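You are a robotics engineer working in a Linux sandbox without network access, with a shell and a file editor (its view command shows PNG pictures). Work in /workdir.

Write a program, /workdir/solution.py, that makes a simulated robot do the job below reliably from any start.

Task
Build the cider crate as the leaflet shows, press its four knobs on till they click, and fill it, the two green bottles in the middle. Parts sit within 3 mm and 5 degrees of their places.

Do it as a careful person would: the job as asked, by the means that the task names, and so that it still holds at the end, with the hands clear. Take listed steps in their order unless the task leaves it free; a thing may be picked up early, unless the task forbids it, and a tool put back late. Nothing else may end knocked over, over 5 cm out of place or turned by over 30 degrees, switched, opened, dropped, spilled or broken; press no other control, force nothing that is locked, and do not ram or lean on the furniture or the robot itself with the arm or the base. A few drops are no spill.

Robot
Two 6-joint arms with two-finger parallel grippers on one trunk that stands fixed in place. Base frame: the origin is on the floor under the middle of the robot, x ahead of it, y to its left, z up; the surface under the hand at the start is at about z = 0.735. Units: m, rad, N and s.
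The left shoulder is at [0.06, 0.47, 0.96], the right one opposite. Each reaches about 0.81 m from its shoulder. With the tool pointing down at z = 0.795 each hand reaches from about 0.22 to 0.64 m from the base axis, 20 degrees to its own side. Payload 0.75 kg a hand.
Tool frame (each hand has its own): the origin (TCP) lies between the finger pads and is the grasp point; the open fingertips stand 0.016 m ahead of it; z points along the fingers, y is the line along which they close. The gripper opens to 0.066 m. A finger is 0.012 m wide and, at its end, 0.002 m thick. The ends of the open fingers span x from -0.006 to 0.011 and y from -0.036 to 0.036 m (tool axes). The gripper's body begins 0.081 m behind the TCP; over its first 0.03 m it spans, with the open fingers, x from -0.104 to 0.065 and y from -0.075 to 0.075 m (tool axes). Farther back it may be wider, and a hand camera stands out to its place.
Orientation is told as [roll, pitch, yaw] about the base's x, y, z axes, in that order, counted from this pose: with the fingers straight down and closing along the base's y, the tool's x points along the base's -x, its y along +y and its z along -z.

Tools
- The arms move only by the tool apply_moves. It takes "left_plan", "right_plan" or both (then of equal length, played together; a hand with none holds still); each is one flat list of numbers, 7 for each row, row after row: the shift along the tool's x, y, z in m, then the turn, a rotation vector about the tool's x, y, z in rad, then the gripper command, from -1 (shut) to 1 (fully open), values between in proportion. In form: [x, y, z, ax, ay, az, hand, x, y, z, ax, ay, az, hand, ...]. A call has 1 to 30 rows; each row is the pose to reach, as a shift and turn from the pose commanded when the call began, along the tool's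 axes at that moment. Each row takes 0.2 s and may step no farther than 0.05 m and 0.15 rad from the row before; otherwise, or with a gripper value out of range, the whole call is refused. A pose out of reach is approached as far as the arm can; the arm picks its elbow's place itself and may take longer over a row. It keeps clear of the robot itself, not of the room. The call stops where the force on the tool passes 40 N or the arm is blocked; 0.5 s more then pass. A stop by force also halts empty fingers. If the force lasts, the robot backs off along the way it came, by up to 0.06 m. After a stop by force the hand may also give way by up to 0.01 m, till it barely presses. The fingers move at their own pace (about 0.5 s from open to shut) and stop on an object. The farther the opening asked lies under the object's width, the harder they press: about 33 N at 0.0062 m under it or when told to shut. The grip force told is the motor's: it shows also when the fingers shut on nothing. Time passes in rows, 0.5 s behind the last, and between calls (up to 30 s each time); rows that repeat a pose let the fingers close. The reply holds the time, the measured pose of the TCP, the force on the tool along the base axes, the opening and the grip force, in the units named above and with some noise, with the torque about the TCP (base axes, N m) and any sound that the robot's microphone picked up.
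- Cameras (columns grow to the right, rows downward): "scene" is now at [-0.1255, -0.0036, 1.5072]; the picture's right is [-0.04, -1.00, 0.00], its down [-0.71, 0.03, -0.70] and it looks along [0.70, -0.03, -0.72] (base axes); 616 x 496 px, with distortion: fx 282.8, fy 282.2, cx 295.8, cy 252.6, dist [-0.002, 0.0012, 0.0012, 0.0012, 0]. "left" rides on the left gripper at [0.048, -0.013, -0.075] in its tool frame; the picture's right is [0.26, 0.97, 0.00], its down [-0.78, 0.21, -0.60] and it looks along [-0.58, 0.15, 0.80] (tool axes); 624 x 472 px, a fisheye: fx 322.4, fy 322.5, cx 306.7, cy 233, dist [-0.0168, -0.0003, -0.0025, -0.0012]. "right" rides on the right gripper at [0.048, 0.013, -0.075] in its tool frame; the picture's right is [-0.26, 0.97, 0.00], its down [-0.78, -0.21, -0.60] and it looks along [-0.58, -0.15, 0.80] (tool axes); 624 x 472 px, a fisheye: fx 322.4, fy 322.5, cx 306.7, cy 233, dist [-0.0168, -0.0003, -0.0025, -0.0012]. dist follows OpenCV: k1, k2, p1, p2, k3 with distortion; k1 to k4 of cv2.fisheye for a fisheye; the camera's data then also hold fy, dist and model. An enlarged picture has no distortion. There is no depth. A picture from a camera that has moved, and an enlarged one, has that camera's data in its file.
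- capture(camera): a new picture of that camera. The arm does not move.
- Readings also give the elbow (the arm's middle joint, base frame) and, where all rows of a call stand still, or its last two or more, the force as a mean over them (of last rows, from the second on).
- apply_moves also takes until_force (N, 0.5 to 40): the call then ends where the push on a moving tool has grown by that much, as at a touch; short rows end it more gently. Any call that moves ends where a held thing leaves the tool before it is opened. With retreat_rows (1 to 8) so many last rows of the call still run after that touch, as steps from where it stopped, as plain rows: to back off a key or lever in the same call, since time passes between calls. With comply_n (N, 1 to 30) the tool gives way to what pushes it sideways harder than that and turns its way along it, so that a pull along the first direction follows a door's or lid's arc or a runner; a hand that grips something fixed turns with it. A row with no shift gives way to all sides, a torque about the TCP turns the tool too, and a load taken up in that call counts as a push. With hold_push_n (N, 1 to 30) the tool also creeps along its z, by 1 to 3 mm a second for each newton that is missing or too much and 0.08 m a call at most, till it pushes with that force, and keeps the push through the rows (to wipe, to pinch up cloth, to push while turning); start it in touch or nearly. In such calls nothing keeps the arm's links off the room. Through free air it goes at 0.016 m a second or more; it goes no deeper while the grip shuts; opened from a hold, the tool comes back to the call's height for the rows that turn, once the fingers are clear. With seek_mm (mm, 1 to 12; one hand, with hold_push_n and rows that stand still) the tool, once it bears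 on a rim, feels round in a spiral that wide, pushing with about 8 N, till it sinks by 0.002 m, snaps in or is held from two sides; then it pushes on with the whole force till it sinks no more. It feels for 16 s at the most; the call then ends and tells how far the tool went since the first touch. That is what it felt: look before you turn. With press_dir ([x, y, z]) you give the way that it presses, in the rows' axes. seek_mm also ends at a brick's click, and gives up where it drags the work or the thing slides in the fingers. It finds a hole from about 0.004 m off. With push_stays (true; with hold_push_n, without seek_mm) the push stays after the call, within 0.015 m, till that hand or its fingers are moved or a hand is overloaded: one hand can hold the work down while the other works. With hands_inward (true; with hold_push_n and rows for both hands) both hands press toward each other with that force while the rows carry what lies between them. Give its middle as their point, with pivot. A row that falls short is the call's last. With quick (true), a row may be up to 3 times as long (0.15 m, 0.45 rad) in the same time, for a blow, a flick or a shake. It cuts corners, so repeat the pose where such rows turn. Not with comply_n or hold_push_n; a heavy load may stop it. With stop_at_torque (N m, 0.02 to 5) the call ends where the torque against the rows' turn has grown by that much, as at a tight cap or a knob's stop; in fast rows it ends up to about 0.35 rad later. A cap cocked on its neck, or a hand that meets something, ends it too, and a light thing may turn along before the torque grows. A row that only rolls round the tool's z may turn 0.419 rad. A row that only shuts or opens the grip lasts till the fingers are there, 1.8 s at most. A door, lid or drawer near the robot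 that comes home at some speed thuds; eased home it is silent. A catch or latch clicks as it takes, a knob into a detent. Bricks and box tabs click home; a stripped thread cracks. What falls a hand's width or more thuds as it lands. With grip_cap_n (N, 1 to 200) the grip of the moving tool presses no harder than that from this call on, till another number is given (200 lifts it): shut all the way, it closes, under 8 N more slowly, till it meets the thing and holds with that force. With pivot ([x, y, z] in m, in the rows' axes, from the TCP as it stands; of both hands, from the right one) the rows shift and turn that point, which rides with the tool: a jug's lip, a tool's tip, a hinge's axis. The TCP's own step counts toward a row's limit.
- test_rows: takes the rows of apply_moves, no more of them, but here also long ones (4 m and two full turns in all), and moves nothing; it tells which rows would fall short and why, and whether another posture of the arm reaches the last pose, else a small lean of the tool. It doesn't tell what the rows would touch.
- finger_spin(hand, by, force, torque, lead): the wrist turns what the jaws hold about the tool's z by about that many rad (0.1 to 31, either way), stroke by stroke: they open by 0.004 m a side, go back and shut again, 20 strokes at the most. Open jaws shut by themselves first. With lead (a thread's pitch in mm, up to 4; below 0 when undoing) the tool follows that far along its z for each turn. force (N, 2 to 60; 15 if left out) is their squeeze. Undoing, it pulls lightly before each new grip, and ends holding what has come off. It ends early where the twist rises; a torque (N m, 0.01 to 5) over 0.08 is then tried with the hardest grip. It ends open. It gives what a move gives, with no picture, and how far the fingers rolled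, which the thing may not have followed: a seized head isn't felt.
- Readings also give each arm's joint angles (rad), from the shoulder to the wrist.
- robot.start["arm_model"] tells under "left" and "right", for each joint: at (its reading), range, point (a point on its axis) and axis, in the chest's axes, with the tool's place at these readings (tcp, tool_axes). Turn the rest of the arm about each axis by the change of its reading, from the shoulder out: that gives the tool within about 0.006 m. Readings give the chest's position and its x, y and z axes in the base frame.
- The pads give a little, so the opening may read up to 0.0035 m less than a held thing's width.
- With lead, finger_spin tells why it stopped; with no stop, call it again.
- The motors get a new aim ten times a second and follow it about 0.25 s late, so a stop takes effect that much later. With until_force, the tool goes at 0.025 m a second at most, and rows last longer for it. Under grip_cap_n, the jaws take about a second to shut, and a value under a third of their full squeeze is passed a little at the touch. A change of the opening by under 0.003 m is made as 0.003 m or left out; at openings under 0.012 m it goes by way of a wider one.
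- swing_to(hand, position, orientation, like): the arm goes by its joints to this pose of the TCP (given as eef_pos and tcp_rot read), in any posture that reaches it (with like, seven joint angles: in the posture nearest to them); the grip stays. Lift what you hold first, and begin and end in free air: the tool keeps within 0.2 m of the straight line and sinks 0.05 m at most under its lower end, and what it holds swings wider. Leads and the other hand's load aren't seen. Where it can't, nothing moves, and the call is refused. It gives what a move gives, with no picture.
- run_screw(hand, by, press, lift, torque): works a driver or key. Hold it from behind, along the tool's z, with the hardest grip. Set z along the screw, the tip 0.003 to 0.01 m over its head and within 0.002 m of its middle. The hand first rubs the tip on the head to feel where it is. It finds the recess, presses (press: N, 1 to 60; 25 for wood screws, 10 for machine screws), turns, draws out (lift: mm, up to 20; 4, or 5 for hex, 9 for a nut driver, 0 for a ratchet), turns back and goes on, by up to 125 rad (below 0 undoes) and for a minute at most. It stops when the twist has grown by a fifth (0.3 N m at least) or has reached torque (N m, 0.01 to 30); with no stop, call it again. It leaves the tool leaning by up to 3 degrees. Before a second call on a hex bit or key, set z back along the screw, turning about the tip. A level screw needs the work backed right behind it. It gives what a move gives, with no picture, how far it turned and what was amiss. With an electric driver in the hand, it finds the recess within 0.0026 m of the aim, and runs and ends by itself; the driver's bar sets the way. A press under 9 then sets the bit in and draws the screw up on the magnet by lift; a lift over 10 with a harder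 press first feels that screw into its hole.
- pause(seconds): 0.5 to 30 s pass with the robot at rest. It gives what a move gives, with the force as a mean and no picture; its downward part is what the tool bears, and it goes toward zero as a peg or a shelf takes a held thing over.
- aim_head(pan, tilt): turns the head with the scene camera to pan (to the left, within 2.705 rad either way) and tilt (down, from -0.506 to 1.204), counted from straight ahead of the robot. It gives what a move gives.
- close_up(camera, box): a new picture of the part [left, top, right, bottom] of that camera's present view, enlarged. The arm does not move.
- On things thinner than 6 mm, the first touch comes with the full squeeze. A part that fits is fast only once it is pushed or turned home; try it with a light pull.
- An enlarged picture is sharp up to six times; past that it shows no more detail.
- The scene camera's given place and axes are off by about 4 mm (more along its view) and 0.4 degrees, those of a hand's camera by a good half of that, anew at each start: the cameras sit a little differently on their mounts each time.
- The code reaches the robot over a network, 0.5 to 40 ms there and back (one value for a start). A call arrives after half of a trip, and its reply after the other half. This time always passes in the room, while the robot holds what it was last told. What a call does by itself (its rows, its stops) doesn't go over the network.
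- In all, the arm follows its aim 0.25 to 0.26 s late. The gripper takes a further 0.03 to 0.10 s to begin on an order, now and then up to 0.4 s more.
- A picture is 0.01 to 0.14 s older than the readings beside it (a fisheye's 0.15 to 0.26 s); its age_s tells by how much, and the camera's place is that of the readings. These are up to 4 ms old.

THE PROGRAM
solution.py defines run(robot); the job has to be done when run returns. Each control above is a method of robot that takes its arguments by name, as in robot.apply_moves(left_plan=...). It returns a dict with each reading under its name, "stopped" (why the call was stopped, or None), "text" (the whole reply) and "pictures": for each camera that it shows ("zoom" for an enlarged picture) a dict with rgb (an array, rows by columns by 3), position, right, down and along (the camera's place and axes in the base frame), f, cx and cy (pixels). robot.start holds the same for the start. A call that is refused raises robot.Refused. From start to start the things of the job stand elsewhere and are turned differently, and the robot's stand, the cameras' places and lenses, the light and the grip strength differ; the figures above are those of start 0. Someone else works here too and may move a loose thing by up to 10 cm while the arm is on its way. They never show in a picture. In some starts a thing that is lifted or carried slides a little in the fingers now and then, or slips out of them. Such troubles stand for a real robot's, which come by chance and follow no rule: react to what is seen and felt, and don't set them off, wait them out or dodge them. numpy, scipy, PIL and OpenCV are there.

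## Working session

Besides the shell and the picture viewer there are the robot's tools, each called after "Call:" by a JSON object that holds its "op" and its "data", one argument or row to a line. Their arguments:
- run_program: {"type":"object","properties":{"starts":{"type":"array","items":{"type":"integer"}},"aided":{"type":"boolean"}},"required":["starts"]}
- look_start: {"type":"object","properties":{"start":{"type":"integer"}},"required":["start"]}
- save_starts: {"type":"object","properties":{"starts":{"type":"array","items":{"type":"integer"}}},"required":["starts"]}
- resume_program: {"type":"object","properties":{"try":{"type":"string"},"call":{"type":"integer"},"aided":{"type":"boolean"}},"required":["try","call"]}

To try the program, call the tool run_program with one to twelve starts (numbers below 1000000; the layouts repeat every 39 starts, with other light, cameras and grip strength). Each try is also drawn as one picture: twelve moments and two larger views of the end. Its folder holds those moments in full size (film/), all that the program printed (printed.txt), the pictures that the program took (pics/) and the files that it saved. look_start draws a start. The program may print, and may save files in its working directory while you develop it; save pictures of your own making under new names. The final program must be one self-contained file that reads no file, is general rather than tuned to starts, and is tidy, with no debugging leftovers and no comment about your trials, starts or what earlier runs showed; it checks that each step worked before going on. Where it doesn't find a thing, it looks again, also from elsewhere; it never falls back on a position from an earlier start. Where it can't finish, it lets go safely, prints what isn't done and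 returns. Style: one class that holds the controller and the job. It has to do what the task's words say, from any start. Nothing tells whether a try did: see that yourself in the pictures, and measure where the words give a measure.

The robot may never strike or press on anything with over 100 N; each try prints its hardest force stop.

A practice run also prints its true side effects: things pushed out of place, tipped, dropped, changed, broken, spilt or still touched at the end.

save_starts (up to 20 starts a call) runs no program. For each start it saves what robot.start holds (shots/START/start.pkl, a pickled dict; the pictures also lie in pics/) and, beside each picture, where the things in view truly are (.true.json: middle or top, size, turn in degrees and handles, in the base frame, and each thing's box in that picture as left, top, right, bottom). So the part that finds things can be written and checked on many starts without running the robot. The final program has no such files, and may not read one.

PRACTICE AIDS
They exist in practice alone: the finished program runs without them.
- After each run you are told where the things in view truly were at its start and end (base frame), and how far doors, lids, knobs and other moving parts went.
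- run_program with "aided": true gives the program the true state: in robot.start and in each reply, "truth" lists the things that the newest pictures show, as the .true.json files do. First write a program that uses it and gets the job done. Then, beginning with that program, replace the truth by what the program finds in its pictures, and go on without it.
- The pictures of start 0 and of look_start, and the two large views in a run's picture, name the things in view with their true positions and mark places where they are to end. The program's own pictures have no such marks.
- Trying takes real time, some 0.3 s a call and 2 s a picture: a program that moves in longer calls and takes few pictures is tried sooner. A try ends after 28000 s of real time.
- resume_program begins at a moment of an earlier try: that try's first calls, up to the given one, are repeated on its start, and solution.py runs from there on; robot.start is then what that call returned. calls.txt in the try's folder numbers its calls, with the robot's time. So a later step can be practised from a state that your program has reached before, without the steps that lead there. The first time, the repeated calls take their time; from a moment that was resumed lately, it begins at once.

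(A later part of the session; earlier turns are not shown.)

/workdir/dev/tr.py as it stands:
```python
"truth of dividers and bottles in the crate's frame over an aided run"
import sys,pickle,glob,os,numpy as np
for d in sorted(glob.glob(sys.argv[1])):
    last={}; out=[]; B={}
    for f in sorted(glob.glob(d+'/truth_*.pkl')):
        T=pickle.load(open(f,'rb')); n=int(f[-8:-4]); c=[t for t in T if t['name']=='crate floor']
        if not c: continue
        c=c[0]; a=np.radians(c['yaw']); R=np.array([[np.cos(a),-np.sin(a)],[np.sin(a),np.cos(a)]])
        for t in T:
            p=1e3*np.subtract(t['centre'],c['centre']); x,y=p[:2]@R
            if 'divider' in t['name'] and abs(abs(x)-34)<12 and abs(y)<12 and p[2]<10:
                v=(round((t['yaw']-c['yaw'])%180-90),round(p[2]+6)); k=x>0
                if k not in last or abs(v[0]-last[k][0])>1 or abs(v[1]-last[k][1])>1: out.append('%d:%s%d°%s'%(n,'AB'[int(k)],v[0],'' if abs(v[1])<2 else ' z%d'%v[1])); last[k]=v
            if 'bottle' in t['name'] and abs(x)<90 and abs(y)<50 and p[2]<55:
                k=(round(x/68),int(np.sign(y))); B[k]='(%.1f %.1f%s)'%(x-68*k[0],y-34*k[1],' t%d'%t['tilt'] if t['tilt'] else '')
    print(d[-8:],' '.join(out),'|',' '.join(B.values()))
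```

Call:
{"op": "run_program", "data": {
  "starts": [200,201,202,203,204,205,206,207,208,209,210,211],
  "aided": true
}}

```text
start 200: the program ran to its end; ended at 1378 s after 888 calls; force stops 0; side effects: none; picture: runs/042_start200/film.png
truly, at the start (base frame, m): crate floor middle [0.532, -0.004, 0.785], turned -92.0 degrees; short slat middle [0.564, 0.469, 0.744], turned -147.0 degrees; long slat middle [0.331, 0.321, 0.744], turned 88.0 degrees; short slat middle [0.561, 0.232, 0.744], turned -155.0 degrees; long slat middle [0.429, 0.271, 0.744], turned -87.0 degrees; short slat middle [0.569, 0.311, 0.744], turned -1.0 degrees; long slat middle [0.326, 0.023, 0.744], turned -94.0 degrees; short slat middle [0.577, 0.376, 0.744], turned 2.0 degrees; long slat middle [0.398, -0.004, 0.744], turned -88.0 degrees; cross divider middle [0.39, -0.18, 0.773], turned 0.0 degrees; cross divider middle [0.39, -0.23, 0.773], turned 0.0 degrees; stubby cider bottle middle [0.542, -0.192, 0.82], turned -80.0 degrees; stubby apple juice bottle middle [0.488, -0.303, 0.82], turned -76.0 degrees; stubby cider bottle middle [0.437, -0.401, 0.82], turned 150.0 degrees; stubby cider bottle middle [0.72, -0.282, 0.82], turned -63.0 degrees; stubby apple juice bottle middle [0.631, -0.232, 0.82], turned -79.0 degrees
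truly, at the end (base frame, m): crate floor middle [0.486, -0.573, 0.785], turned -151.0 degrees; short slat middle [0.389, -0.627, 0.758], turned 119.0 degrees; long slat middle [0.449, -0.507, 0.812], turned 29.0 degrees; short slat middle [0.583, -0.52, 0.758], turned -61.0 degrees; long slat middle [0.523, -0.64, 0.812], turned -151.0 degrees; short slat middle [0.582, -0.519, 0.794], turned 119.0 degrees; long slat middle [0.523, -0.64, 0.776], turned -151.0 degrees; short slat middle [0.39, -0.627, 0.794], turned 119.0 degrees; long slat middle [0.449, -0.507, 0.776], turned -151.0 degrees; cross divider middle [0.456, -0.59, 0.779], turned -61.0 degrees; cross divider middle [0.516, -0.556, 0.779], turned -61.0 degrees; stubby cider bottle middle [0.528, -0.511, 0.834], turned 175.0 degrees; stubby apple juice bottle middle [0.502, -0.602, 0.834], turned -46.0 degrees; stubby cider bottle middle [0.563, -0.57, 0.834], turned 179.0 degrees; stubby cider bottle middle [0.41, -0.576, 0.834], turned -34.0 degrees; stubby apple juice bottle middle [0.469, -0.543, 0.834], turned -140.0 degrees
Looking anew: a short is not where it was
The crate is built, its knobs have clicked and it is filled.
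real 1979 s, in calls 1758 s; open sites 0

start 201: the program ran to its end; ended at 1523 s after 1028 calls; force stops 0; side effects: none; picture: runs/042_start201/film.png
truly, at the start (base frame, m): crate floor middle [0.511, 0.026, 0.785], turned -92.0 degrees; short slat middle [0.499, 0.211, 0.744], turned 177.0 degrees; long slat middle [0.263, 0.292, 0.744], turned -91.0 degrees; short slat middle [0.566, 0.311, 0.744], turned -4.0 degrees; long slat middle [0.332, 0.286, 0.744], turned -101.0 degrees; short slat middle [0.632, 0.46, 0.744], turned 1.0 degrees; long slat middle [0.273, -0.023, 0.744], turned -88.0 degrees; short slat middle [0.477, 0.391, 0.744], turned -168.0 degrees; long slat middle [0.35, -0.012, 0.744], turned -105.0 degrees; cross divider middle [0.34, -0.18, 0.773], turned 0.0 degrees; cross divider middle [0.34, -0.23, 0.773], turned 0.0 degrees; stubby cider bottle middle [0.483, -0.207, 0.82], turned -83.0 degrees; stubby apple juice bottle middle [0.489, -0.295, 0.82], turned -91.0 degrees; stubby cider bottle middle [0.498, -0.414, 0.82], turned 50.0 degrees; stubby cider bottle middle [0.585, -0.186, 0.82], turned -92.0 degrees; stubby apple juice bottle middle [0.715, -0.292, 0.82], turned -56.0 degrees
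truly, at the end (base frame, m): crate floor middle [0.49, -0.598, 0.785], turned -166.0 degrees; short slat middle [0.383, -0.626, 0.758], turned -76.0 degrees; long slat middle [0.471, -0.524, 0.812], turned -166.0 degrees; short slat middle [0.596, -0.571, 0.758], turned -76.0 degrees; long slat middle [0.508, -0.672, 0.812], turned 14.0 degrees; short slat middle [0.596, -0.571, 0.794], turned 104.0 degrees; long slat middle [0.508, -0.672, 0.776], turned -166.0 degrees; short slat middle [0.383, -0.625, 0.794], turned -76.0 degrees; long slat middle [0.471, -0.524, 0.776], turned -166.0 degrees; cross divider middle [0.456, -0.607, 0.779], turned -74.0 degrees; cross divider middle [0.523, -0.59, 0.779], turned -77.0 degrees; stubby cider bottle middle [0.564, -0.615, 0.834], turned -98.0 degrees; stubby apple juice bottle middle [0.497, -0.63, 0.834], turned -77.0 degrees; stubby cider bottle middle [0.547, -0.549, 0.834], turned -56.0 degrees; stubby cider bottle middle [0.415, -0.583, 0.834], turned -167.0 degrees; stubby apple juice bottle middle [0.481, -0.566, 0.834], turned -143.0 degrees
Looking anew: a short is not where it was
Looking anew: the left arm was stopped: stopped in row 6 (left hand): the held thing left the tool; the commanded pose is now the measured one
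Looking anew: a knob does not click
Looking anew: a bottle was off its place
Looking anew: a bottle was off its place
The crate is built, its knobs have clicked and it is filled.
real 2244 s, in calls 2012 s; open sites 0

start 202: the program ran to its end; ended at 1308 s after 864 calls; force stops 0; side effects: none; picture: runs/042_start202/film.png
truly, at the start (base frame, m): crate floor middle [0.527, 0.132, 0.785], turned -94.0 degrees; short slat middle [0.523, 0.308, 0.744], turned -6.0 degrees; long slat middle [0.295, 0.48, 0.744], turned -79.0 degrees; short slat middle [0.525, 0.37, 0.744], turned -1.0 degrees; long slat middle [0.367, 0.448, 0.744], turned -86.0 degrees; short slat middle [0.541, 0.455, 0.744], turned -9.0 degrees; long slat middle [0.295, 0.206, 0.744], turned -97.0 degrees; short slat middle [0.689, 0.534, 0.744], turned 162.0 degrees; long slat middle [0.36, 0.155, 0.744], turned -88.0 degrees; cross divider middle [0.34, -0.08, 0.773], turned 0.0 degrees; cross divider middle [0.34, -0.13, 0.773], turned 0.0 degrees; stubby cider bottle middle [0.48, -0.102, 0.82], turned -67.0 degrees; stubby apple juice bottle middle [0.494, -0.202, 0.82], turned -77.0 degrees; stubby cider bottle middle [0.49, -0.295, 0.82], turned -88.0 degrees; stubby cider bottle middle [0.594, -0.1, 0.82], turned -95.0 degrees; stubby apple juice bottle middle [0.587, -0.195, 0.82], turned -86.0 degrees
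truly, at the end (base frame, m): crate floor middle [0.369, 0.086, 0.785], turned 0.0 degrees; short slat middle [0.48, 0.086, 0.758], turned 90.0 degrees; long slat middle [0.37, 0.162, 0.812], turned 0.0 degrees; short slat middle [0.259, 0.086, 0.758], turned -90.0 degrees; long slat middle [0.369, 0.009, 0.776], turned 0.0 degrees; short slat middle [0.259, 0.087, 0.794], turned -90.0 degrees; long slat middle [0.37, 0.162, 0.776], turned 0.0 degrees; short slat middle [0.48, 0.086, 0.794], turned 90.0 degrees; long slat middle [0.37, 0.01, 0.812], turned 180.0 degrees; cross divider middle [0.403, 0.085, 0.779], turned 89.0 degrees; cross divider middle [0.336, 0.086, 0.779], turned 90.0 degrees; stubby cider bottle middle [0.438, 0.051, 0.834], turned -8.0 degrees; stubby apple juice bottle middle [0.37, 0.119, 0.834], turned 103.0 degrees; stubby cider bottle middle [0.439, 0.12, 0.834], turned 91.0 degrees; stubby cider bottle middle [0.302, 0.051, 0.834], turned -110.0 degrees; stubby apple juice bottle middle [0.37, 0.053, 0.834], turned -41.0 degrees
Looking anew: a bottle is not where it was
Looking anew: a bottle is not where it was
The crate is built, its knobs have clicked and it is filled.
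real 1909 s, in calls 1677 s; open sites 0

start 203: the program ran to its end; ended at 1368 s after 896 calls; force stops 0; side effects: none; picture: runs/042_start203/film.png
truly, at the start (base frame, m): crate floor middle [0.45, 0.094, 0.785], turned -96.0 degrees; short slat middle [0.514, 0.304, 0.744], turned 178.0 degrees; long slat middle [0.288, 0.423, 0.744], turned -86.0 degrees; short slat middle [0.514, 0.359, 0.744], turned 2.0 degrees; long slat middle [0.354, 0.431, 0.744], turned -96.0 degrees; short slat middle [0.521, 0.442, 0.744], turned -14.0 degrees; long slat middle [0.305, 0.131, 0.744], turned -86.0 degrees; short slat middle [0.617, 0.557, 0.744], turned 32.0 degrees; long slat middle [0.25, 0.073, 0.744], turned -87.0 degrees; cross divider middle [0.34, -0.08, 0.773], turned 0.0 degrees; cross divider middle [0.34, -0.13, 0.773], turned 0.0 degrees; stubby cider bottle middle [0.539, -0.093, 0.82], turned -100.0 degrees; stubby apple juice bottle middle [0.48, -0.202, 0.82], turned -97.0 degrees; stubby cider bottle middle [0.481, -0.339, 0.82], turned -135.0 degrees; stubby cider bottle middle [0.65, -0.185, 0.82], turned -10.0 degrees; stubby apple juice bottle middle [0.57, -0.195, 0.82], turned -90.0 degrees
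truly, at the end (base frame, m): crate floor middle [0.375, 0.08, 0.785], turned -1.0 degrees; short slat middle [0.485, 0.079, 0.758], turned -90.0 degrees; long slat middle [0.375, 0.156, 0.812], turned 179.0 degrees; short slat middle [0.264, 0.081, 0.794], turned -90.0 degrees; long slat middle [0.374, 0.004, 0.776], turned 180.0 degrees; short slat middle [0.264, 0.081, 0.758], turned -91.0 degrees; long slat middle [0.376, 0.156, 0.776], turned 0.0 degrees; short slat middle [0.485, 0.08, 0.794], turned -91.0 degrees; long slat middle [0.374, 0.004, 0.812], turned -1.0 degrees; cross divider middle [0.408, 0.08, 0.779], turned 89.0 degrees; cross divider middle [0.341, 0.08, 0.779], turned 90.0 degrees; stubby cider bottle middle [0.307, 0.114, 0.834], turned -86.0 degrees; stubby apple juice bottle middle [0.375, 0.113, 0.834], turned 83.0 degrees; stubby cider bottle middle [0.444, 0.114, 0.834], turned 45.0 degrees; stubby cider bottle middle [0.305, 0.046, 0.834], turned -11.0 degrees; stubby apple juice bottle middle [0.376, 0.047, 0.834], turned -46.0 degrees
Looking anew: the fingers did not get down round a long
Looking anew: the fingers did not get down round a long
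Looking anew: a long is not where it was
The crate is built, its knobs have clicked and it is filled.
real 1933 s, in calls 1729 s; open sites 0

start 204: the program ran to its end; ended at 1349 s after 890 calls; force stops 0; side effects: none; picture: runs/042_start204/film.png
truly, at the start (base frame, m): crate floor middle [0.55, -0.05, 0.785], turned -90.0 degrees; short slat middle [0.529, 0.119, 0.744], turned 3.0 degrees; long slat middle [0.327, 0.244, 0.744], turned -91.0 degrees; short slat middle [0.58, 0.177, 0.744], turned 0.0 degrees; long slat middle [0.417, 0.296, 0.744], turned -108.0 degrees; short slat middle [0.6, 0.299, 0.744], turned 1.0 degrees; long slat middle [0.336, -0.026, 0.744], turned -92.0 degrees; short slat middle [0.641, 0.443, 0.744], turned 15.0 degrees; long slat middle [0.397, -0.017, 0.744], turned -86.0 degrees; cross divider middle [0.39, -0.23, 0.773], turned 0.0 degrees; cross divider middle [0.39, -0.28, 0.773], turned 0.0 degrees; stubby cider bottle middle [0.548, -0.233, 0.82], turned -113.0 degrees; stubby apple juice bottle middle [0.539, -0.32, 0.82], turned -79.0 degrees; stubby cider bottle middle [0.489, -0.478, 0.82], turned -64.0 degrees; stubby cider bottle middle [0.725, -0.346, 0.82], turned 107.0 degrees; stubby apple juice bottle middle [0.645, -0.238, 0.82], turned -77.0 degrees
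truly, at the end (base frame, m): crate floor middle [0.453, -0.669, 0.785], turned 179.0 degrees; short slat middle [0.342, -0.668, 0.758], turned -91.0 degrees; long slat middle [0.453, -0.746, 0.812], turned 179.0 degrees; short slat middle [0.563, -0.67, 0.758], turned 90.0 degrees; long slat middle [0.453, -0.593, 0.812], turned 179.0 degrees; short slat middle [0.342, -0.669, 0.794], turned 89.0 degrees; long slat middle [0.452, -0.746, 0.776], turned 179.0 degrees; short slat middle [0.563, -0.671, 0.794], turned 89.0 degrees; long slat middle [0.453, -0.593, 0.776], turned 179.0 degrees; cross divider middle [0.419, -0.669, 0.779], turned -91.0 degrees; cross divider middle [0.487, -0.67, 0.779], turned -90.0 degrees; stubby cider bottle middle [0.521, -0.703, 0.834], turned -113.0 degrees; stubby apple juice bottle middle [0.452, -0.704, 0.834], turned -78.0 degrees; stubby cider bottle middle [0.519, -0.637, 0.834], turned -64.0 degrees; stubby cider bottle middle [0.384, -0.634, 0.834], turned 31.0 degrees; stubby apple juice bottle middle [0.453, -0.635, 0.834], turned -168.0 degrees
Looking anew: a short is not where it was
The crate is built, its knobs have clicked and it is filled.
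real 1964 s, in calls 1743 s; open sites 0

start 205: the program ran to its end; ended at 1252 s after 857 calls; force stops 0; side effects: none; picture: runs/042_start205/film.png
truly, at the start (base frame, m): crate floor middle [0.547, 0.016, 0.785], turned -90.0 degrees; short slat middle [0.524, 0.22, 0.744], turned -11.0 degrees; long slat middle [0.278, 0.292, 0.744], turned -92.0 degrees; short slat middle [0.416, 0.051, 0.744], turned -86.0 degrees; long slat middle [0.342, 0.314, 0.744], turned -97.0 degrees; short slat middle [0.535, 0.295, 0.744], turned -6.0 degrees; long slat middle [0.294, 0.021, 0.744], turned -88.0 degrees; short slat middle [0.441, 0.484, 0.744], turned 167.0 degrees; long slat middle [0.353, 0.022, 0.744], turned -96.0 degrees; cross divider middle [0.34, -0.18, 0.773], turned 0.0 degrees; cross divider middle [0.34, -0.23, 0.773], turned 0.0 degrees; stubby cider bottle middle [0.468, -0.189, 0.82], turned 178.0 degrees; stubby apple juice bottle middle [0.493, -0.293, 0.82], turned -96.0 degrees; stubby cider bottle middle [0.452, -0.382, 0.82], turned -5.0 degrees; stubby cider bottle middle [0.577, -0.212, 0.82], turned -76.0 degrees; stubby apple juice bottle middle [0.729, -0.288, 0.82], turned -153.0 degrees
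truly, at the end (base frame, m): crate floor middle [0.333, 0.024, 0.785], turned -90.0 degrees; short slat middle [0.332, 0.134, 0.794], turned 0.0 degrees; long slat middle [0.409, 0.023, 0.812], turned 90.0 degrees; short slat middle [0.333, -0.086, 0.758], turned 180.0 degrees; long slat middle [0.256, 0.024, 0.812], turned -90.0 degrees; short slat middle [0.333, 0.134, 0.758], turned 0.0 degrees; long slat middle [0.256, 0.024, 0.776], turned -90.0 degrees; short slat middle [0.332, -0.087, 0.794], turned -180.0 degrees; long slat middle [0.409, 0.024, 0.776], turned -90.0 degrees; cross divider middle [0.333, -0.01, 0.779], turned 1.0 degrees; cross divider middle [0.332, 0.058, 0.779], turned -2.0 degrees; stubby cider bottle middle [0.299, 0.091, 0.834], turned -108.0 degrees; stubby apple juice bottle middle [0.367, 0.023, 0.834], turned -36.0 degrees; stubby cider bottle middle [0.368, -0.044, 0.834], turned 84.0 degrees; stubby cider bottle middle [0.299, -0.046, 0.834], turned -106.0 degrees; stubby apple juice bottle middle [0.299, 0.024, 0.834], turned -167.0 degrees
The crate is built, its knobs have clicked and it is filled.
real 1874 s, in calls 1715 s; open sites 0

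start 206: the program ran to its end; ended at 1352 s after 912 calls; force stops 0; side effects: none; picture: runs/042_start206/film.png
truly, at the start (base frame, m): crate floor middle [0.523, 0.112, 0.785], turned -83.0 degrees; short slat middle [0.528, 0.294, 0.744], turned -8.0 degrees; long slat middle [0.308, 0.401, 0.744], turned -69.0 degrees; short slat middle [0.538, 0.361, 0.744], turned 3.0 degrees; long slat middle [0.396, 0.418, 0.744], turned 88.0 degrees; short slat middle [0.525, 0.42, 0.744], turned -9.0 degrees; long slat middle [0.279, 0.09, 0.744], turned -88.0 degrees; short slat middle [0.611, 0.531, 0.744], turned -156.0 degrees; long slat middle [0.366, 0.116, 0.744], turned -82.0 degrees; cross divider middle [0.34, -0.08, 0.773], turned 0.0 degrees; cross divider middle [0.34, -0.13, 0.773], turned 0.0 degrees; stubby cider bottle middle [0.52, -0.096, 0.82], turned -118.0 degrees; stubby apple juice bottle middle [0.471, -0.184, 0.82], turned -105.0 degrees; stubby cider bottle middle [0.435, -0.328, 0.82], turned -85.0 degrees; stubby cider bottle middle [0.708, -0.191, 0.82], turned -31.0 degrees; stubby apple juice bottle middle [0.584, -0.237, 0.82], turned 84.0 degrees
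truly, at the end (base frame, m): crate floor middle [0.368, 0.078, 0.785], turned 0.0 degrees; short slat middle [0.257, 0.079, 0.758], turned -90.0 degrees; long slat middle [0.368, 0.002, 0.812], turned 180.0 degrees; short slat middle [0.257, 0.078, 0.794], turned -90.0 degrees; long slat middle [0.368, 0.154, 0.812], turned 180.0 degrees; short slat middle [0.478, 0.078, 0.758], turned 90.0 degrees; long slat middle [0.368, 0.002, 0.776], turned 0.0 degrees; short slat middle [0.478, 0.078, 0.794], turned 90.0 degrees; long slat middle [0.368, 0.154, 0.776], turned 0.0 degrees; cross divider middle [0.402, 0.078, 0.779], turned 88.0 degrees; cross divider middle [0.333, 0.078, 0.779], turned 90.0 degrees; stubby cider bottle middle [0.437, 0.045, 0.834], turned -56.0 degrees; stubby apple juice bottle middle [0.367, 0.112, 0.834], turned -30.0 degrees; stubby cider bottle middle [0.3, 0.112, 0.834], turned -69.0 degrees; stubby cider bottle middle [0.299, 0.043, 0.834], turned -31.0 degrees; stubby apple juice bottle middle [0.366, 0.045, 0.834], turned 144.0 degrees
The crate is built, its knobs have clicked and it is filled.
real 2091 s, in calls 1879 s; open sites 0

start 207: the program ran to its end; ended at 1216 s after 811 calls; force stops 0; side effects: none; picture: runs/042_start207/film.png
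truly, at the start (base frame, m): crate floor middle [0.475, 0.01, 0.785], turned -89.0 degrees; short slat middle [0.537, 0.194, 0.744], turned 13.0 degrees; long slat middle [0.297, 0.345, 0.744], turned -80.0 degrees; short slat middle [0.52, 0.256, 0.744], turned 0.0 degrees; long slat middle [0.373, 0.281, 0.744], turned -95.0 degrees; short slat middle [0.502, 0.322, 0.744], turned -3.0 degrees; long slat middle [0.286, 0.032, 0.744], turned -93.0 degrees; short slat middle [0.538, 0.401, 0.744], turned -8.0 degrees; long slat middle [0.348, 0.003, 0.744], turned -93.0 degrees; cross divider middle [0.34, -0.18, 0.773], turned 0.0 degrees; cross divider middle [0.34, -0.23, 0.773], turned 0.0 degrees; stubby cider bottle middle [0.502, -0.212, 0.82], turned -74.0 degrees; stubby apple juice bottle middle [0.486, -0.296, 0.82], turned -84.0 degrees; stubby cider bottle middle [0.369, -0.406, 0.82], turned 171.0 degrees; stubby cider bottle middle [0.681, -0.265, 0.82], turned 144.0 degrees; stubby apple juice bottle middle [0.59, -0.277, 0.82], turned -88.0 degrees
truly, at the end (base frame, m): crate floor middle [0.363, 0.034, 0.785], turned -1.0 degrees; short slat middle [0.473, 0.032, 0.794], turned -91.0 degrees; long slat middle [0.364, 0.11, 0.812], turned -1.0 degrees; short slat middle [0.253, 0.036, 0.794], turned -91.0 degrees; long slat middle [0.364, 0.11, 0.776], turned -1.0 degrees; short slat middle [0.473, 0.032, 0.758], turned 89.0 degrees; long slat middle [0.361, -0.043, 0.812], turned 179.0 degrees; short slat middle [0.253, 0.035, 0.758], turned -91.0 degrees; long slat middle [0.361, -0.043, 0.776], turned 179.0 degrees; cross divider middle [0.328, 0.034, 0.779], turned 89.0 degrees; cross divider middle [0.397, 0.033, 0.779], turned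 89.0 degrees; stubby cider bottle middle [0.432, 0.068, 0.834], turned 0.0 degrees; stubby apple juice bottle middle [0.363, 0.068, 0.834], turned -84.0 degrees; stubby cider bottle middle [0.431, 0.0, 0.834], turned 153.0 degrees; stubby cider bottle middle [0.295, 0.002, 0.834], turned 140.0 degrees; stubby apple juice bottle middle [0.365, -0.001, 0.834], turned -91.0 degrees
Looking anew: the right arm was stopped: stopped in row 6 (right hand): the held thing left the tool; the commanded pose is now the measured one
The crate is built, its knobs have clicked and it is filled.
real 1815 s, in calls 1645 s; open sites 0

start 208: the program ran to its end; ended at 1368 s after 896 calls; force stops 0; side effects: none; picture: runs/042_start208/film.png
truly, at the start (base frame, m): crate floor middle [0.524, 0.03, 0.785], turned -89.0 degrees; short slat middle [0.533, 0.264, 0.744], turned 144.0 degrees; long slat middle [0.255, 0.221, 0.744], turned 93.0 degrees; short slat middle [0.488, 0.462, 0.744], turned -177.0 degrees; long slat middle [0.317, 0.399, 0.744], turned -82.0 degrees; short slat middle [0.526, 0.364, 0.744], turned 8.0 degrees; long slat middle [0.309, 0.08, 0.744], turned -93.0 degrees; short slat middle [0.52, 0.418, 0.744], turned 0.0 degrees; long slat middle [0.372, 0.051, 0.744], turned -91.0 degrees; cross divider middle [0.34, -0.13, 0.773], turned 0.0 degrees; cross divider middle [0.34, -0.18, 0.773], turned 0.0 degrees; stubby cider bottle middle [0.524, -0.165, 0.82], turned 9.0 degrees; stubby apple juice bottle middle [0.496, -0.256, 0.82], turned -100.0 degrees; stubby cider bottle middle [0.48, -0.349, 0.82], turned -85.0 degrees; stubby cider bottle middle [0.606, -0.159, 0.82], turned -4.0 degrees; stubby apple juice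 bottle middle [0.69, -0.226, 0.82], turned -155.0 degrees
truly, at the end (base frame, m): crate floor middle [0.492, -0.534, 0.785], turned -165.0 degrees; short slat middle [0.386, -0.564, 0.758], turned 105.0 degrees; long slat middle [0.513, -0.608, 0.812], turned 15.0 degrees; short slat middle [0.385, -0.564, 0.794], turned -74.0 degrees; long slat middle [0.471, -0.461, 0.812], turned -165.0 degrees; short slat middle [0.598, -0.505, 0.758], turned 106.0 degrees; long slat middle [0.471, -0.461, 0.776], turned -165.0 degrees; short slat middle [0.598, -0.505, 0.794], turned 106.0 degrees; long slat middle [0.513, -0.608, 0.776], turned -165.0 degrees; cross divider middle [0.459, -0.543, 0.779], turned -72.0 degrees; cross divider middle [0.525, -0.526, 0.779], turned -74.0 degrees; stubby cider bottle middle [0.548, -0.483, 0.834], turned -66.0 degrees; stubby apple juice bottle middle [0.5, -0.566, 0.834], turned -178.0 degrees; stubby cider bottle middle [0.566, -0.549, 0.834], turned 126.0 degrees; stubby cider bottle middle [0.416, -0.521, 0.834], turned -64.0 degrees; stubby apple juice bottle middle [0.482, -0.503, 0.834], turned 146.0 degrees
Looking anew: the left arm was stopped: stopped in row 7 (left hand): the held thing left the tool; the commanded pose is now the measured one
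Looking anew: the right arm was stopped: stopped in row 6 (right hand): the held thing left the tool; the commanded pose is now the measured one
The crate is built, its knobs have clicked and it is filled.
real 1979 s, in calls 1783 s; open sites 0

start 209: the program ran to its end; ended at 1456 s after 965 calls; force stops 0; side effects: none; picture: runs/042_start209/film.png
truly, at the start (base frame, m): crate floor middle [0.503, 0.091, 0.785], turned -91.0 degrees; short slat middle [0.506, 0.301, 0.744], turned -10.0 degrees; long slat middle [0.306, 0.462, 0.744], turned -82.0 degrees; short slat middle [0.52, 0.356, 0.744], turned 0.0 degrees; long slat middle [0.375, 0.384, 0.744], turned 89.0 degrees; short slat middle [0.524, 0.431, 0.744], turned 4.0 degrees; long slat middle [0.301, 0.124, 0.744], turned 90.0 degrees; short slat middle [0.548, 0.549, 0.744], turned 164.0 degrees; long slat middle [0.372, 0.118, 0.744], turned -88.0 degrees; cross divider middle [0.34, -0.08, 0.773], turned 0.0 degrees; cross divider middle [0.34, -0.13, 0.773], turned 0.0 degrees; stubby cider bottle middle [0.457, -0.089, 0.82], turned -174.0 degrees; stubby apple juice bottle middle [0.441, -0.19, 0.82], turned -83.0 degrees; stubby cider bottle middle [0.463, -0.289, 0.82], turned -98.0 degrees; stubby cider bottle middle [0.549, -0.099, 0.82], turned -80.0 degrees; stubby apple juice bottle middle [0.641, -0.201, 0.82], turned -94.0 degrees
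truly, at the end (base frame, m): crate floor middle [0.37, 0.095, 0.785], turned 0.0 degrees; short slat middle [0.259, 0.096, 0.758], turned -90.0 degrees; long slat middle [0.37, 0.019, 0.812], turned 180.0 degrees; short slat middle [0.48, 0.094, 0.758], turned 90.0 degrees; long slat middle [0.37, 0.172, 0.812], turned 180.0 degrees; short slat middle [0.259, 0.095, 0.794], turned -90.0 degrees; long slat middle [0.369, 0.019, 0.776], turned 180.0 degrees; short slat middle [0.481, 0.095, 0.794], turned 90.0 degrees; long slat middle [0.371, 0.172, 0.776], turned 0.0 degrees; cross divider middle [0.404, 0.095, 0.779], turned 90.0 degrees; cross divider middle [0.336, 0.096, 0.779], turned 89.0 degrees; stubby cider bottle middle [0.438, 0.062, 0.834], turned -68.0 degrees; stubby apple juice bottle middle [0.37, 0.128, 0.834], turned 94.0 degrees; stubby cider bottle middle [0.438, 0.129, 0.834], turned 158.0 degrees; stubby cider bottle middle [0.301, 0.062, 0.834], turned -80.0 degrees; stubby apple juice bottle middle [0.37, 0.061, 0.834], turned -3.0 degrees
Looking anew: a knob does not click
The crate is built, its knobs have clicked and it is filled.
real 2154 s, in calls 1922 s; open sites 0

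start 210: the program ran to its end; ended at 1262 s after 857 calls; force stops 0; side effects: none; picture: runs/042_start210/film.png
truly, at the start (base frame, m): crate floor middle [0.54, 0.028, 0.785], turned -97.0 degrees; short slat middle [0.502, 0.206, 0.744], turned 0.0 degrees; long slat middle [0.282, 0.334, 0.744], turned -79.0 degrees; short slat middle [0.634, 0.262, 0.744], turned -2.0 degrees; long slat middle [0.362, 0.334, 0.744], turned 99.0 degrees; short slat middle [0.651, 0.34, 0.744], turned -174.0 degrees; long slat middle [0.277, 0.07, 0.744], turned -85.0 degrees; short slat middle [0.517, 0.492, 0.744], turned -48.0 degrees; long slat middle [0.352, 0.073, 0.744], turned -79.0 degrees; cross divider middle [0.34, -0.18, 0.773], turned 0.0 degrees; cross divider middle [0.34, -0.23, 0.773], turned 0.0 degrees; stubby cider bottle middle [0.518, -0.185, 0.82], turned -76.0 degrees; stubby apple juice bottle middle [0.447, -0.298, 0.82], turned 29.0 degrees; stubby cider bottle middle [0.459, -0.409, 0.82], turned -87.0 degrees; stubby cider bottle middle [0.665, -0.278, 0.82], turned -12.0 degrees; stubby apple juice bottle middle [0.571, -0.301, 0.82], turned -115.0 degrees
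truly, at the end (base frame, m): crate floor middle [0.367, 0.031, 0.785], turned -180.0 degrees; short slat middle [0.257, 0.03, 0.758], turned -90.0 degrees; long slat middle [0.367, 0.107, 0.812], turned 0.0 degrees; short slat middle [0.478, 0.031, 0.794], turned -90.0 degrees; long slat middle [0.367, 0.107, 0.776], turned 180.0 degrees; short slat middle [0.257, 0.031, 0.794], turned 90.0 degrees; long slat middle [0.367, -0.046, 0.812], turned -180.0 degrees; short slat middle [0.478, 0.031, 0.758], turned 90.0 degrees; long slat middle [0.368, -0.046, 0.776], turned -180.0 degrees; cross divider middle [0.334, 0.03, 0.779], turned 90.0 degrees; cross divider middle [0.402, 0.031, 0.779], turned 90.0 degrees; stubby cider bottle middle [0.435, 0.065, 0.834], turned 14.0 degrees; stubby apple juice bottle middle [0.369, -0.003, 0.834], turned 58.0 degrees; stubby cider bottle middle [0.436, -0.004, 0.834], turned -88.0 degrees; stubby cider bottle middle [0.3, -0.003, 0.834], turned -12.0 degrees; stubby apple juice bottle middle [0.368, 0.064, 0.834], turned -10.0 degrees
The crate is built, its knobs have clicked and it is filled.
real 1906 s, in calls 1718 s; open sites 0

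start 211: the program ran to its end; ended at 1311 s after 881 calls; force stops 0; side effects: none; picture: runs/042_start211/film.png
truly, at the start (base frame, m): crate floor middle [0.538, 0.098, 0.785], turned -84.0 degrees; short slat middle [0.566, 0.28, 0.744], turned 11.0 degrees; long slat middle [0.315, 0.407, 0.744], turned -90.0 degrees; short slat middle [0.548, 0.345, 0.744], turned -7.0 degrees; long slat middle [0.388, 0.418, 0.744], turned -86.0 degrees; short slat middle [0.579, 0.397, 0.744], turned 2.0 degrees; long slat middle [0.271, 0.095, 0.744], turned -84.0 degrees; short slat middle [0.507, 0.576, 0.744], turned 43.0 degrees; long slat middle [0.396, 0.089, 0.744], turned -86.0 degrees; cross divider middle [0.34, -0.08, 0.773], turned 0.0 degrees; cross divider middle [0.34, -0.13, 0.773], turned 0.0 degrees; stubby cider bottle middle [0.477, -0.09, 0.82], turned -83.0 degrees; stubby apple juice bottle middle [0.48, -0.198, 0.82], turned -112.0 degrees; stubby cider bottle middle [0.465, -0.286, 0.82], turned -100.0 degrees; stubby cider bottle middle [0.583, -0.096, 0.82], turned -73.0 degrees; stubby apple juice bottle middle [0.602, -0.21, 0.82], turned -90.0 degrees
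truly, at the end (base frame, m): crate floor middle [0.366, 0.077, 0.785], turned -1.0 degrees; short slat middle [0.477, 0.075, 0.794], turned -91.0 degrees; long slat middle [0.366, 0.0, 0.812], turned 179.0 degrees; short slat middle [0.476, 0.076, 0.758], turned 90.0 degrees; long slat middle [0.366, 0.153, 0.812], turned -1.0 degrees; short slat middle [0.256, 0.078, 0.794], turned -91.0 degrees; long slat middle [0.365, 0.0, 0.776], turned 179.0 degrees; short slat middle [0.256, 0.078, 0.758], turned -90.0 degrees; long slat middle [0.367, 0.153, 0.776], turned 0.0 degrees; cross divider middle [0.4, 0.077, 0.779], turned 89.0 degrees; cross divider middle [0.332, 0.077, 0.779], turned 89.0 degrees; stubby cider bottle middle [0.434, 0.042, 0.834], turned 6.0 degrees; stubby apple juice bottle middle [0.366, 0.113, 0.834], turned -38.0 degrees; stubby cider bottle middle [0.434, 0.109, 0.834], turned 32.0 degrees; stubby cider bottle middle [0.297, 0.112, 0.834], turned 1.0 degrees; stubby apple juice bottle middle [0.367, 0.042, 0.834], turned -31.0 degrees
The crate is built, its knobs have clicked and it is filled.
real 1955 s, in calls 1741 s; open sites 0
```

```bash
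cd /workdir && python dev/tr.py 'runs/042_*' | cut -c1-230; grep -h -E "TROUBLE|STRAIGHTEN|SIGHT" runs/042_*/log.txt | cut -c1-150 | grep -v "SIGHT.* -\?[012]\.[0-9]$" | head -60
```

```text
start200 108:B0° 140:A0° | (-0.8 0.7) (1.2 0.1) (0.1 -0.9) (0.3 -0.5) (-0.1 -0.2)
start201 73:B-1° 106:A0° 762:A3° 827:B2° 860:A0° | (0.3 0.4) (0.8 0.2) (0.9 -1.3) (1.0 0.8) (1.1 1.3)
start202 120:A0° 152:B0° | (1.0 -1.0) (2.0 0.0) (1.0 -1.0) (1.0 -1.0) (1.0 1.0)
start203 166:A0° 200:B0° | (-1.4 -1.2) (0.4 1.2) (-0.6 -1.0) (-0.6 -1.2) (1.6 1.0)
start204 73:B0° 104:A0° 755:B-2° 847:B0° | (-0.6 -1.2) (2.6 0.9) (0.4 1.0) (0.6 0.0) (1.6 0.2)
start205 144:B-1° 174:A-1° 695:A3° 746:B1° 746:A-1° | (1.0 -0.0) (1.0 -0.0) (-0.0 -0.0) (0.0 1.0) (2.0 -0.0)
start206 113:A0° 141:B-1° 725:B-3° | (-1.0 -1.0) (-1.0 0.0) (1.0 1.0) (0.0 0.0) (-2.0 1.0)
start207 112:A0° 144:B0° | (0.6 0.8) (0.4 1.2) (-0.6 -0.0) (0.6 1.2) (2.6 -1.0)
start208 77:A0° 108:B0° 792:B3° | (0.4 -0.4) (0.7 -0.8) (0.6 -1.0) (1.6 1.5) (2.0 1.8)
start209 116:A-1° 145:B0° | (-1.0 1.0) (0.0 0.0) (0.0 -1.0) (0.0 1.0) (0.0 0.0)
start210 118:B0° 147:A0° | (-1.0 -0.0) (0.0 0.0) (-1.0 1.0) (-1.0 1.0) (-2.0 0.0)
start211 120:A0° 151:B0° | (1.6 -1.2) (-0.6 -0.8) (-0.6 2.0) (0.6 0.2) (-1.6 -0.2) (1.6 -1.0)
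[170 292s] TROUBLE RuntimeError('a short is not where it was') 
[188 320s] TROUBLE RuntimeError('a short is not where it was') 
[418 695s] TROUBLE RuntimeError('the left arm was stopped: stopped in row 6 (left hand): the held thing left the tool; the commanded pose is now the m
[645 1023s] TROUBLE RuntimeError('a knob does not click') 
[827 1272s] STRAIGHTEN 
[843 1291s] STRAIGHTEN 
[860 1309s] STRAIGHTEN 
[877 1328s] STRAIGHTEN 
[968 1450s] STRAIGHTEN 
[980 1462s] TROUBLE RuntimeError('a bottle was off its place') 
[998 1483s] STRAIGHTEN 
[1010 1496s] TROUBLE RuntimeError('a bottle was off its place') 
[414 628s] TROUBLE RuntimeError('a bottle is not where it was') 
[556 854s] TROUBLE RuntimeError('a bottle is not where it was') 
[46 93s] TROUBLE RuntimeError('the fingers did not get down round a long') 
[62 136s] TROUBLE RuntimeError('the fingers did not get down round a long') 
[397 624s] TROUBLE RuntimeError('a long is not where it was') 
[167 287s] TROUBLE RuntimeError('a short is not where it was') 
[790 1211s] STRAIGHTEN 
[835 1267s] STRAIGHTEN 
[746 1098s] STRAIGHTEN 
[800 1162s] STRAIGHTEN 
[725 1092s] STRAIGHTEN 
[741 1110s] STRAIGHTEN 
[821 1214s] STRAIGHTEN 
[634 964s] STRAIGHTEN 
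[725 1084s] TROUBLE RuntimeError('the right arm was stopped: stopped in row 6 (right hand): the held thing left the tool; the commanded pose is now th
[120 210s] TROUBLE RuntimeError('the left arm was stopped: stopped in row 7 (left hand): the held thing left the tool; the commanded pose is now the m
[657 1042s] TROUBLE RuntimeError('the right arm was stopped: stopped in row 6 (right hand): the held thing left the tool; the commanded pose is now th
[792 1232s] STRAIGHTEN 
[807 1248s] STRAIGHTEN 
[895 1364s] SIGHT (0, 0.034, 0) 3.0
[559 842s] TROUBLE RuntimeError('a knob does not click') 
[731 1092s] STRAIGHTEN 
[746 1108s] STRAIGHTEN 
[834 1224s] STRAIGHTEN 
[640 970s] STRAIGHTEN 
[823 1222s] STRAIGHTEN 
```

```bash
cd /workdir && sed -n 560,830p src/p5_job.py
```

```text
        for arm in self.arms.values():
            give = np.array([strain(arm, raised(frame @ site.pose, site.entries[0] + HOVER) @ grips, load) +
                             self.room[site.name] for site in sites]).min(1)
            useful = np.isfinite(give).any(0)
            take = strain(arm, places[:, None, None] @ grips[:, useful], load).min(1) + costs[useful]
            totals.append((take[:, None] + give[:, useful]).min(-1, initial=HOPELESS))
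        return np.min(totals, 0)

    def ways_aside(self, thing, sites=(), shunned=()):
        """Ways to a free spot, from which the thing can go on with ease to one of the sites.

        Without sites, it is put where it best fills the gap that the rest of its kind leave.
        """
        spots = spots_on(self.table, thing.shape, 0.025, 1 if thing.kind in ROUND else 6)
        in_place = self.things + [body_of(SHAPES["crate"], self.station, "crate")]
        spots = spots[~np.any([in_the_way(thing, spots, other) for other in in_place], 0)]
        for other in shunned:
            spots = spots[length((spots - other.pose)[:, :2, 3]) > ELBOW_ROOM + other.shape.high[1] + 0.02]
        costs = HANDLING.get(thing.kind, 0) * (1 + thing.moves) + 2 * length(spots[:, :2, 3] - thing.pose[:2, 3])
        later = [site for site in self.open_sites() if (site.kind, site.glass) == (thing.kind, thing.glass)]
        if sites:
            costs += self.onward(spots, sites).min(1)
        elif later:
            rest = [other.pose for other in self.loose(later[0]) if other is not thing]
            table = self.onward(np.reshape(rest, (-1, 4, 4)), later).clip(0, 8)
            tables = [np.delete(table, column, 1) for column in range(len(later))]
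            left = np.array([table[linear_sum_assignment(table)].sum() for table in tables])
            costs += (self.onward(spots, later).clip(0, 10) + left - left.min()).min(1)
        return self.plan(thing, spots[costs < HOPELESS], HOVER, costs[costs < HOPELESS])

    def at_station(self):
        return not self.crate.carrier and alike(self.crate.pose, self.station, 0.015)

    def ways_on(self, sites):
        """Ways toward the sites: straight there or, where that is hard, to the other hand."""
        kind, things = sites[0].kind, self.loose(sites[0])
        ways = self.ways_in(things, sites)
        if kind in HANDLING and min([way.cost for way in ways], default=np.inf) > 4:
            ways += [way for thing in things for way in self.ways_aside(thing, sites)]
            spare = [site for site in self.free_sites() if all(site is not other for other in sites)]
            if spare and not any(thing.carrier is self.crate for thing in things):
                onward = self.onward(self.crate.pose @ np.array([site.pose for site in spare]), sites)
                ways += self.ways_in(things, spare, HANDLING[kind] + onward.min(1))
        return ways

    def make_room(self, things):
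        """A way to take off a bottle that stands near one of the things, or None."""
        gaps = [(length((bottle.pose - thing.pose)[:2, 3]) - thing.shape.high[1], bottle)
                for bottle, thing in product(self.all_of("bottle"), things)
                if not bottle.carrier and bottle is not thing]
        for gap, bottle in sorted(gaps, key=lambda pair: pair[0]):
            way = gap < ELBOW_ROOM and self.best_way(self.ways_aside(bottle, (), things))
            if way:
                return way
        return None

    def next_way(self):
        """The next single move that the job needs, or None if none can be found."""
        if self.at_station():
            sites = self.next_sites()
            things, ways = self.loose(sites[0]), self.ways_on(sites)
        else:
            things = [other for other in self.others(self.crate)
                      if other.kind in HANDLING and in_the_way(self.crate, self.station, other)]
            ways = ([way for thing in things for way in self.ways_aside(thing)] if things else
                    self.plan(self.crate, self.station[None], HOVER))
        held = next((arm.held for arm in self.arms.values() if arm.held), None)
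        if not held:
            return self.best_way(ways) or self.make_room(things) or self.make_room([self.crate])
        hopeful = self.setbacks < 2 or held.kind not in HANDLING
        way = hopeful and self.best_way([way for way in ways if way.thing is held])
        return way or held.kind in HANDLING and self.best_way(self.ways_aside(held))

    def must_move_on(self):
        return self.station is None or self.passing and self.open_sites()[0].step > 0

    def rehearse(self, station, passing, limit):
        """What the rest of the job costs with the crate at a station, played through in a copy of the model."""
        model, total = copy(self), 0.0
        model.things, model.crate, model.arms = deepcopy((self.things, self.crate, self.arms))
        model.station, model.passing, model.setbacks = station, passing, 0
        while model.open_sites():
            if model.must_move_on():
                return total + model.choose_station(8)
            way = total < limit and model.next_way()
            if not way:
                return total + HOPELESS * len(model.open_sites())
            total += way.cost + (way.thing is model.crate) * model.crate_handling()
            way.arm.held, way.thing.carrier, way.thing.pose = None, None, way.goal
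            model.arrived(way)
        return total

    def crate_handling(self):
        return HANDLING["crate"] * (self.weight(self.crate) / KIT["crate"].weight) ** 3

    def rough_costs(self, frames):
        """A quick guess at the cost of the rest of the job for each crate pose, the first being its own.

        The first row is for staying there to the end, the second for moving on after the dividers.
        """
        tops, arms = height_maps(self.others(self.crate))[0], self.arms.values()
        room = room_in_crate("crate", pose(), self.open_sites()[0].step)
        holding = np.array([rough_effort(arm, "crate", frames, room, 0.06, tops) for arm in arms])
        taking = np.array([strain(arm, self.crate.pose @ all_grips("crate")[0], 0.0).min(0) for arm in arms])
        placing = self.crate_handling() + sum(in_the_way(self.crate, frames, other) * 1.5 *
                                              HANDLING.get(other.kind, HOPELESS) for other in self.others(self.crate))
        going = (holding + taking[:, None]).min((0, 2)) + placing + 2 * length((frames - frames[0])[:, :2, 3])
        going[0] = HOPELESS * bool(self.crate.carrier)
        holding, early, late = holding.min(2), going, np.zeros(len(frames))
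        late[1:] = np.where(holding.min(0) + placing < HOPELESS, 0, np.inf)[1:]
        for site in self.open_sites():
            stock = np.reshape([thing.pose for thing in self.loose(site)], (-1, 4, 4))
            costs = late if site.step else early
            hopeful, relay = costs < HOPELESS, 1.5 * HANDLING.get(site.kind, HOPELESS)
            costs[hopeful] += np.min([
                rough_effort(arm, site.kind, frames[hopeful] @ site.pose, self.room[site.name],
                             site.entries[0] + HOVER, tops).min(1).clip(0, HOPELESS) +
                np.mean(rough_effort(arm, site.kind, stock, 0.0, 0.0).min(1) > 4) * relay
                for arm in arms], 0)
        onward = (holding + (holding + placing + late).min(1, keepdims=True)).min(0)
        return early + np.array([late, onward + (np.inf if self.open_sites()[0].step else HANDLING["crate"])])

    def choose_station(self, patience):
        """Rehearse the job at the most promising places for the crate, settle on the best, and tell its cost."""
        frames = np.concatenate([self.crate.pose[None], spots_on(self.table, self.crate.shape, 0.018, 12)])
        tried, least, costs = ([], []), np.inf, self.rough_costs(frames)
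        for passing, number in zip(*np.unravel_index(np.argsort(costs, axis=None), costs.shape)):
            if sum(map(len, tried)) >= (4 if least < HOPELESS else patience):
                break
            if not any(alike(frames[number], other, 0.03) for other in tried[passing]):
                tried[passing].append(frames[number])
                total = self.rehearse(frames[number], passing, min(least, HOPELESS))
                if total < least:
                    least, self.station, self.passing = total, frames[number], passing
        return least

    # ------------------------------------------------------------ handling

    def grasp(self, way):
        """Come down round a thing from right above it, and grip it."""
        arm, thing, spec = way.arm, way.thing, way.spec
        arm.grip, pads = spec.width + FINGER_ROOM, pose((0, 0, 0.008))
        stops = [(spec.top - spec.grip + 0.008, 0.004), (0.007, 0.0025), (0.0, 0.002)]
        if self.lower(arm, pads, thing.pose @ way.grip @ pads, stops, 0.03) > 0.005:
            raise RuntimeError(f"the fingers did not get down round a {thing.kind}")
        self.set_grip(arm, 0.0)
        if not -0.0035 < arm.opening - spec.width < 0.003:
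            if thing is not self.crate and self.setbacks > 1:
                self.forget(thing)
            raise RuntimeError(f"the fingers closed to {arm.opening:.4f} m on a {thing.kind}")
        off = twist(inverse(thing.pose @ way.grip) @ arm.hand.pose) * ALONG_PADS
        thing.carrier, thing.seat, thing.site = arm.hand, inverse(way.grip @ untwist(off)), None
        arm.held, arm.load = thing, self.weight(thing)

    def approach(self, way):
        """Go to a thing and measure it."""
        arm, thing, spec = way.arm, way.thing, way.spec
        arm.grip = spec.width + 2 * FINGER_ROOM
        self.travel(arm, raised(thing.pose @ way.grip, spec.top - spec.grip + 0.03))
        if thing.carrier is self.crate:
            beliefs = [belief(thing, RESTING, self.crate), belief(self.crate, 0.002 * ON_TABLE)]
            self.check(self.look(arm, beliefs, self.with_riders(self.crate)), [self.crate])
        else:
            self.check(self.look(arm, [belief(thing, 0.003 * ON_TABLE)]), [thing])

    def lift(self, arm):
        """Get the held thing clear of what is round it."""
        poses = self.lift_off(arm, arm.held, arm.hand.pose)
        if poses is None:
            raise RuntimeError(f"a {arm.held.kind} is too far off to be lifted")
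        path = np.concatenate([sweep(arm, a, b, 0.012) for a, b in zip((arm.hand.pose, *poses), poses)])
        self.follow(arm, joints_for(arm, within_reach(arm, path, FARTHEST + 0.004)))

    def release(self, arm, place):
        """Let go of the held thing at a place, and lift the hand clear."""
        spec, self.fresh = KIT[arm.held.kind], False
        landed = arm.held.pose[2, 3] < place[2, 3] + 0.0015 or arm.held.kind != "bottle"
        arm.held.pose, arm.held.carrier, arm.held, arm.load = place, None, None, 0.0
        if landed:
            self.follow(arm, [arm.joints], free=False)
        self.set_grip(arm, spec.width + FINGER_ROOM)
        self.move(arm, raised(arm.hand.pose, spec.top - spec.grip + 0.03))

    def measure_held(self, arm, bases):
        """Measure the held thing against the bases, and test whether it has slid between the pads."""
        thing = arm.held
        beliefs = [belief(arm.hand, IN_HAND, thing)] + [belief(base, 0.002 * ON_TABLE) for base in bases]
        fit = self.look(arm, beliefs, [thing, *bases])
        hand = arm.hand.pose
        refit(fit, self.with_riders(thing),
              [hand @ pose(axes=about(1, swing)) @ thing.seat for swing in (0, -0.12, 0.12, -0.24, 0.24)],
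              lambda: [belief(arm.hand, 0.01 * IN_HAND), belief(arm.hand, SLIDING, thing)])
        thing.seat = inverse(hand) @ thing.pose
        self.update_links(arm)
        self.check(fit, bases)

    def slide_down(self, arm, goal):
        """Let a slat down its posts, drawn outward to pass the dividers' ends; tell how high it ends."""
        slat, start = arm.held, self.crate.pose
        outward, height = unit((goal - start)[:3, 3] * (1, 1, 0)), (slat.pose - goal)[2, 3]
        for pull, first in ((0.0025, -0.01), (0.005, 0.003), (0.0075, 0.003)):
            stops = [(max(stop, -0.002), None) for stop in np.arange(height + first, -0.012, -0.01)]
            height = self.lower(arm, slat.seat, shifted(goal, pull * outward), stops, slat.shape.high[0])
            if height < 0.003:
                break
        self.crate.pose = shifted(start, 0.7 * (pull - 0.001) * outward)
        ride_along(self.things)
        return height

    def set_down(self, way, base, target):
        """Measure the held thing over its target on the base, and ease it down; again if it sticks."""
        arm, thing = way.arm, way.thing
        entries = way.site.entries if way.site else []
        threaded = entries[0] - 0.01 if entries and thing.kind in SLAT_LENGTH else 0
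        stops = [(way.rise - HOVER + 0.008, 0.002), (way.rise - HOVER + 0.004, 0.001 if entries else 0.002)]
        while stops[-1][0] > threaded:
            close = any(-0.004 < stops[-1][0] - entry < 0.013 for entry in entries)
            stops.append((max(stops[-1][0] - (0.003 if close else 0.01), -0.002), None))
        if way.final and thing.kind == "bottle":        # nothing guides it in its cell
            stops = [stop for stop in stops if stop[0] > LANDING[0][0] + 0.002] + LANDING
        jammed = False
        for _ in range(4):
            if not jammed:
                self.measure_held(arm, [base] if way.site else [])
            height = self.lower(arm, thing.seat, base.pose @ target, stops, thing.shape.high[0])
            if threaded and height < threaded:
                height = self.slide_down(arm, base.pose @ target)
            if height < 0.005:
                return
            above = raised(base.pose @ target, way.rise)
            self.move(arm, above @ inverse(thing.seat), free=False)
            jammed = (above - thing.pose)[2, 3] > 0.007         # the crate hangs on it
        raise RuntimeError(f"a {thing.kind} does not go down")

    def touch(self, thing, spots, manner="bottle"):
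        """Set the shut fingertips of the better placed hand on one of some spots of a thing.

        The hand is turned and leans as it may for gripping things of the kind named by manner.
        """
        (grips, costs), base, options = all_grips(manner), thing.carrier or thing, []
        tools = thing.pose @ pose(np.array(spots)[:, None, None], grips[..., :3, :3]) @ inverse(TIPS)
        maps = height_maps(self.things if thing is self.crate else self.others(thing))
        for arm in self.arms.values():
            turning = length((tools - arm.hand.pose)[..., :3, :].reshape(*tools.shape[:-2], -1))
            totals = self.effort(arm, KIT["knob"], raised(tools, 0.002), 2.5 * np.sqrt(costs) + 0.5 * turning,
                                 0.0, 0.03, maps)
            options.append((totals.min(), arm, tools.reshape(-1, 4, 4)[totals.argmin()]))
        cost, arm, tool = min(options, key=lambda option: option[0])
        if not np.isfinite(cost):
            raise RuntimeError(f"a {thing.kind} cannot be reached")
        spot = inverse(base.pose) @ tool @ TIPS
        self.park(self.other(arm))
        arm.grip = KIT["knob"].width + FINGER_ROOM
        self.travel(arm, raised(tool, 0.022))
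        self.check(self.look(arm, [belief(base, 0.002 * ON_TABLE)], [base]), [base])
        arm.grip, self.snapped, self.fresh = 0.0, False, False
        self.lower(arm, TIPS, base.pose @ spot, [(0.017, 0.004), (0.011, 0.003), (0.006, 0.0015), (0.0, None)], 0.01)
        return arm

    def press(self, knob):
        """Push a knob with the fingertips, a little harder each time, till it snaps on."""
        arm = self.touch(knob, [(0, 0, KNOB_HEIGHT)])
        joints, start = arm.joints, arm.hand.pose
        with suppress(RuntimeError):
            for push in (8, 13, 18, 22, 26, 30, 34, 38)[:5 + self.setbacks]:
                if not self.snapped and length((arm.hand.pose - start)[:3, 3]) < 0.009:
                    self.follow(arm, [joints], free=False, push=push)
        sunk = (start - arm.hand.pose)[2, 3]
        self.move(arm, raised(start, 0.025))
        knob.pressed = self.snapped
        if not knob.pressed:
```

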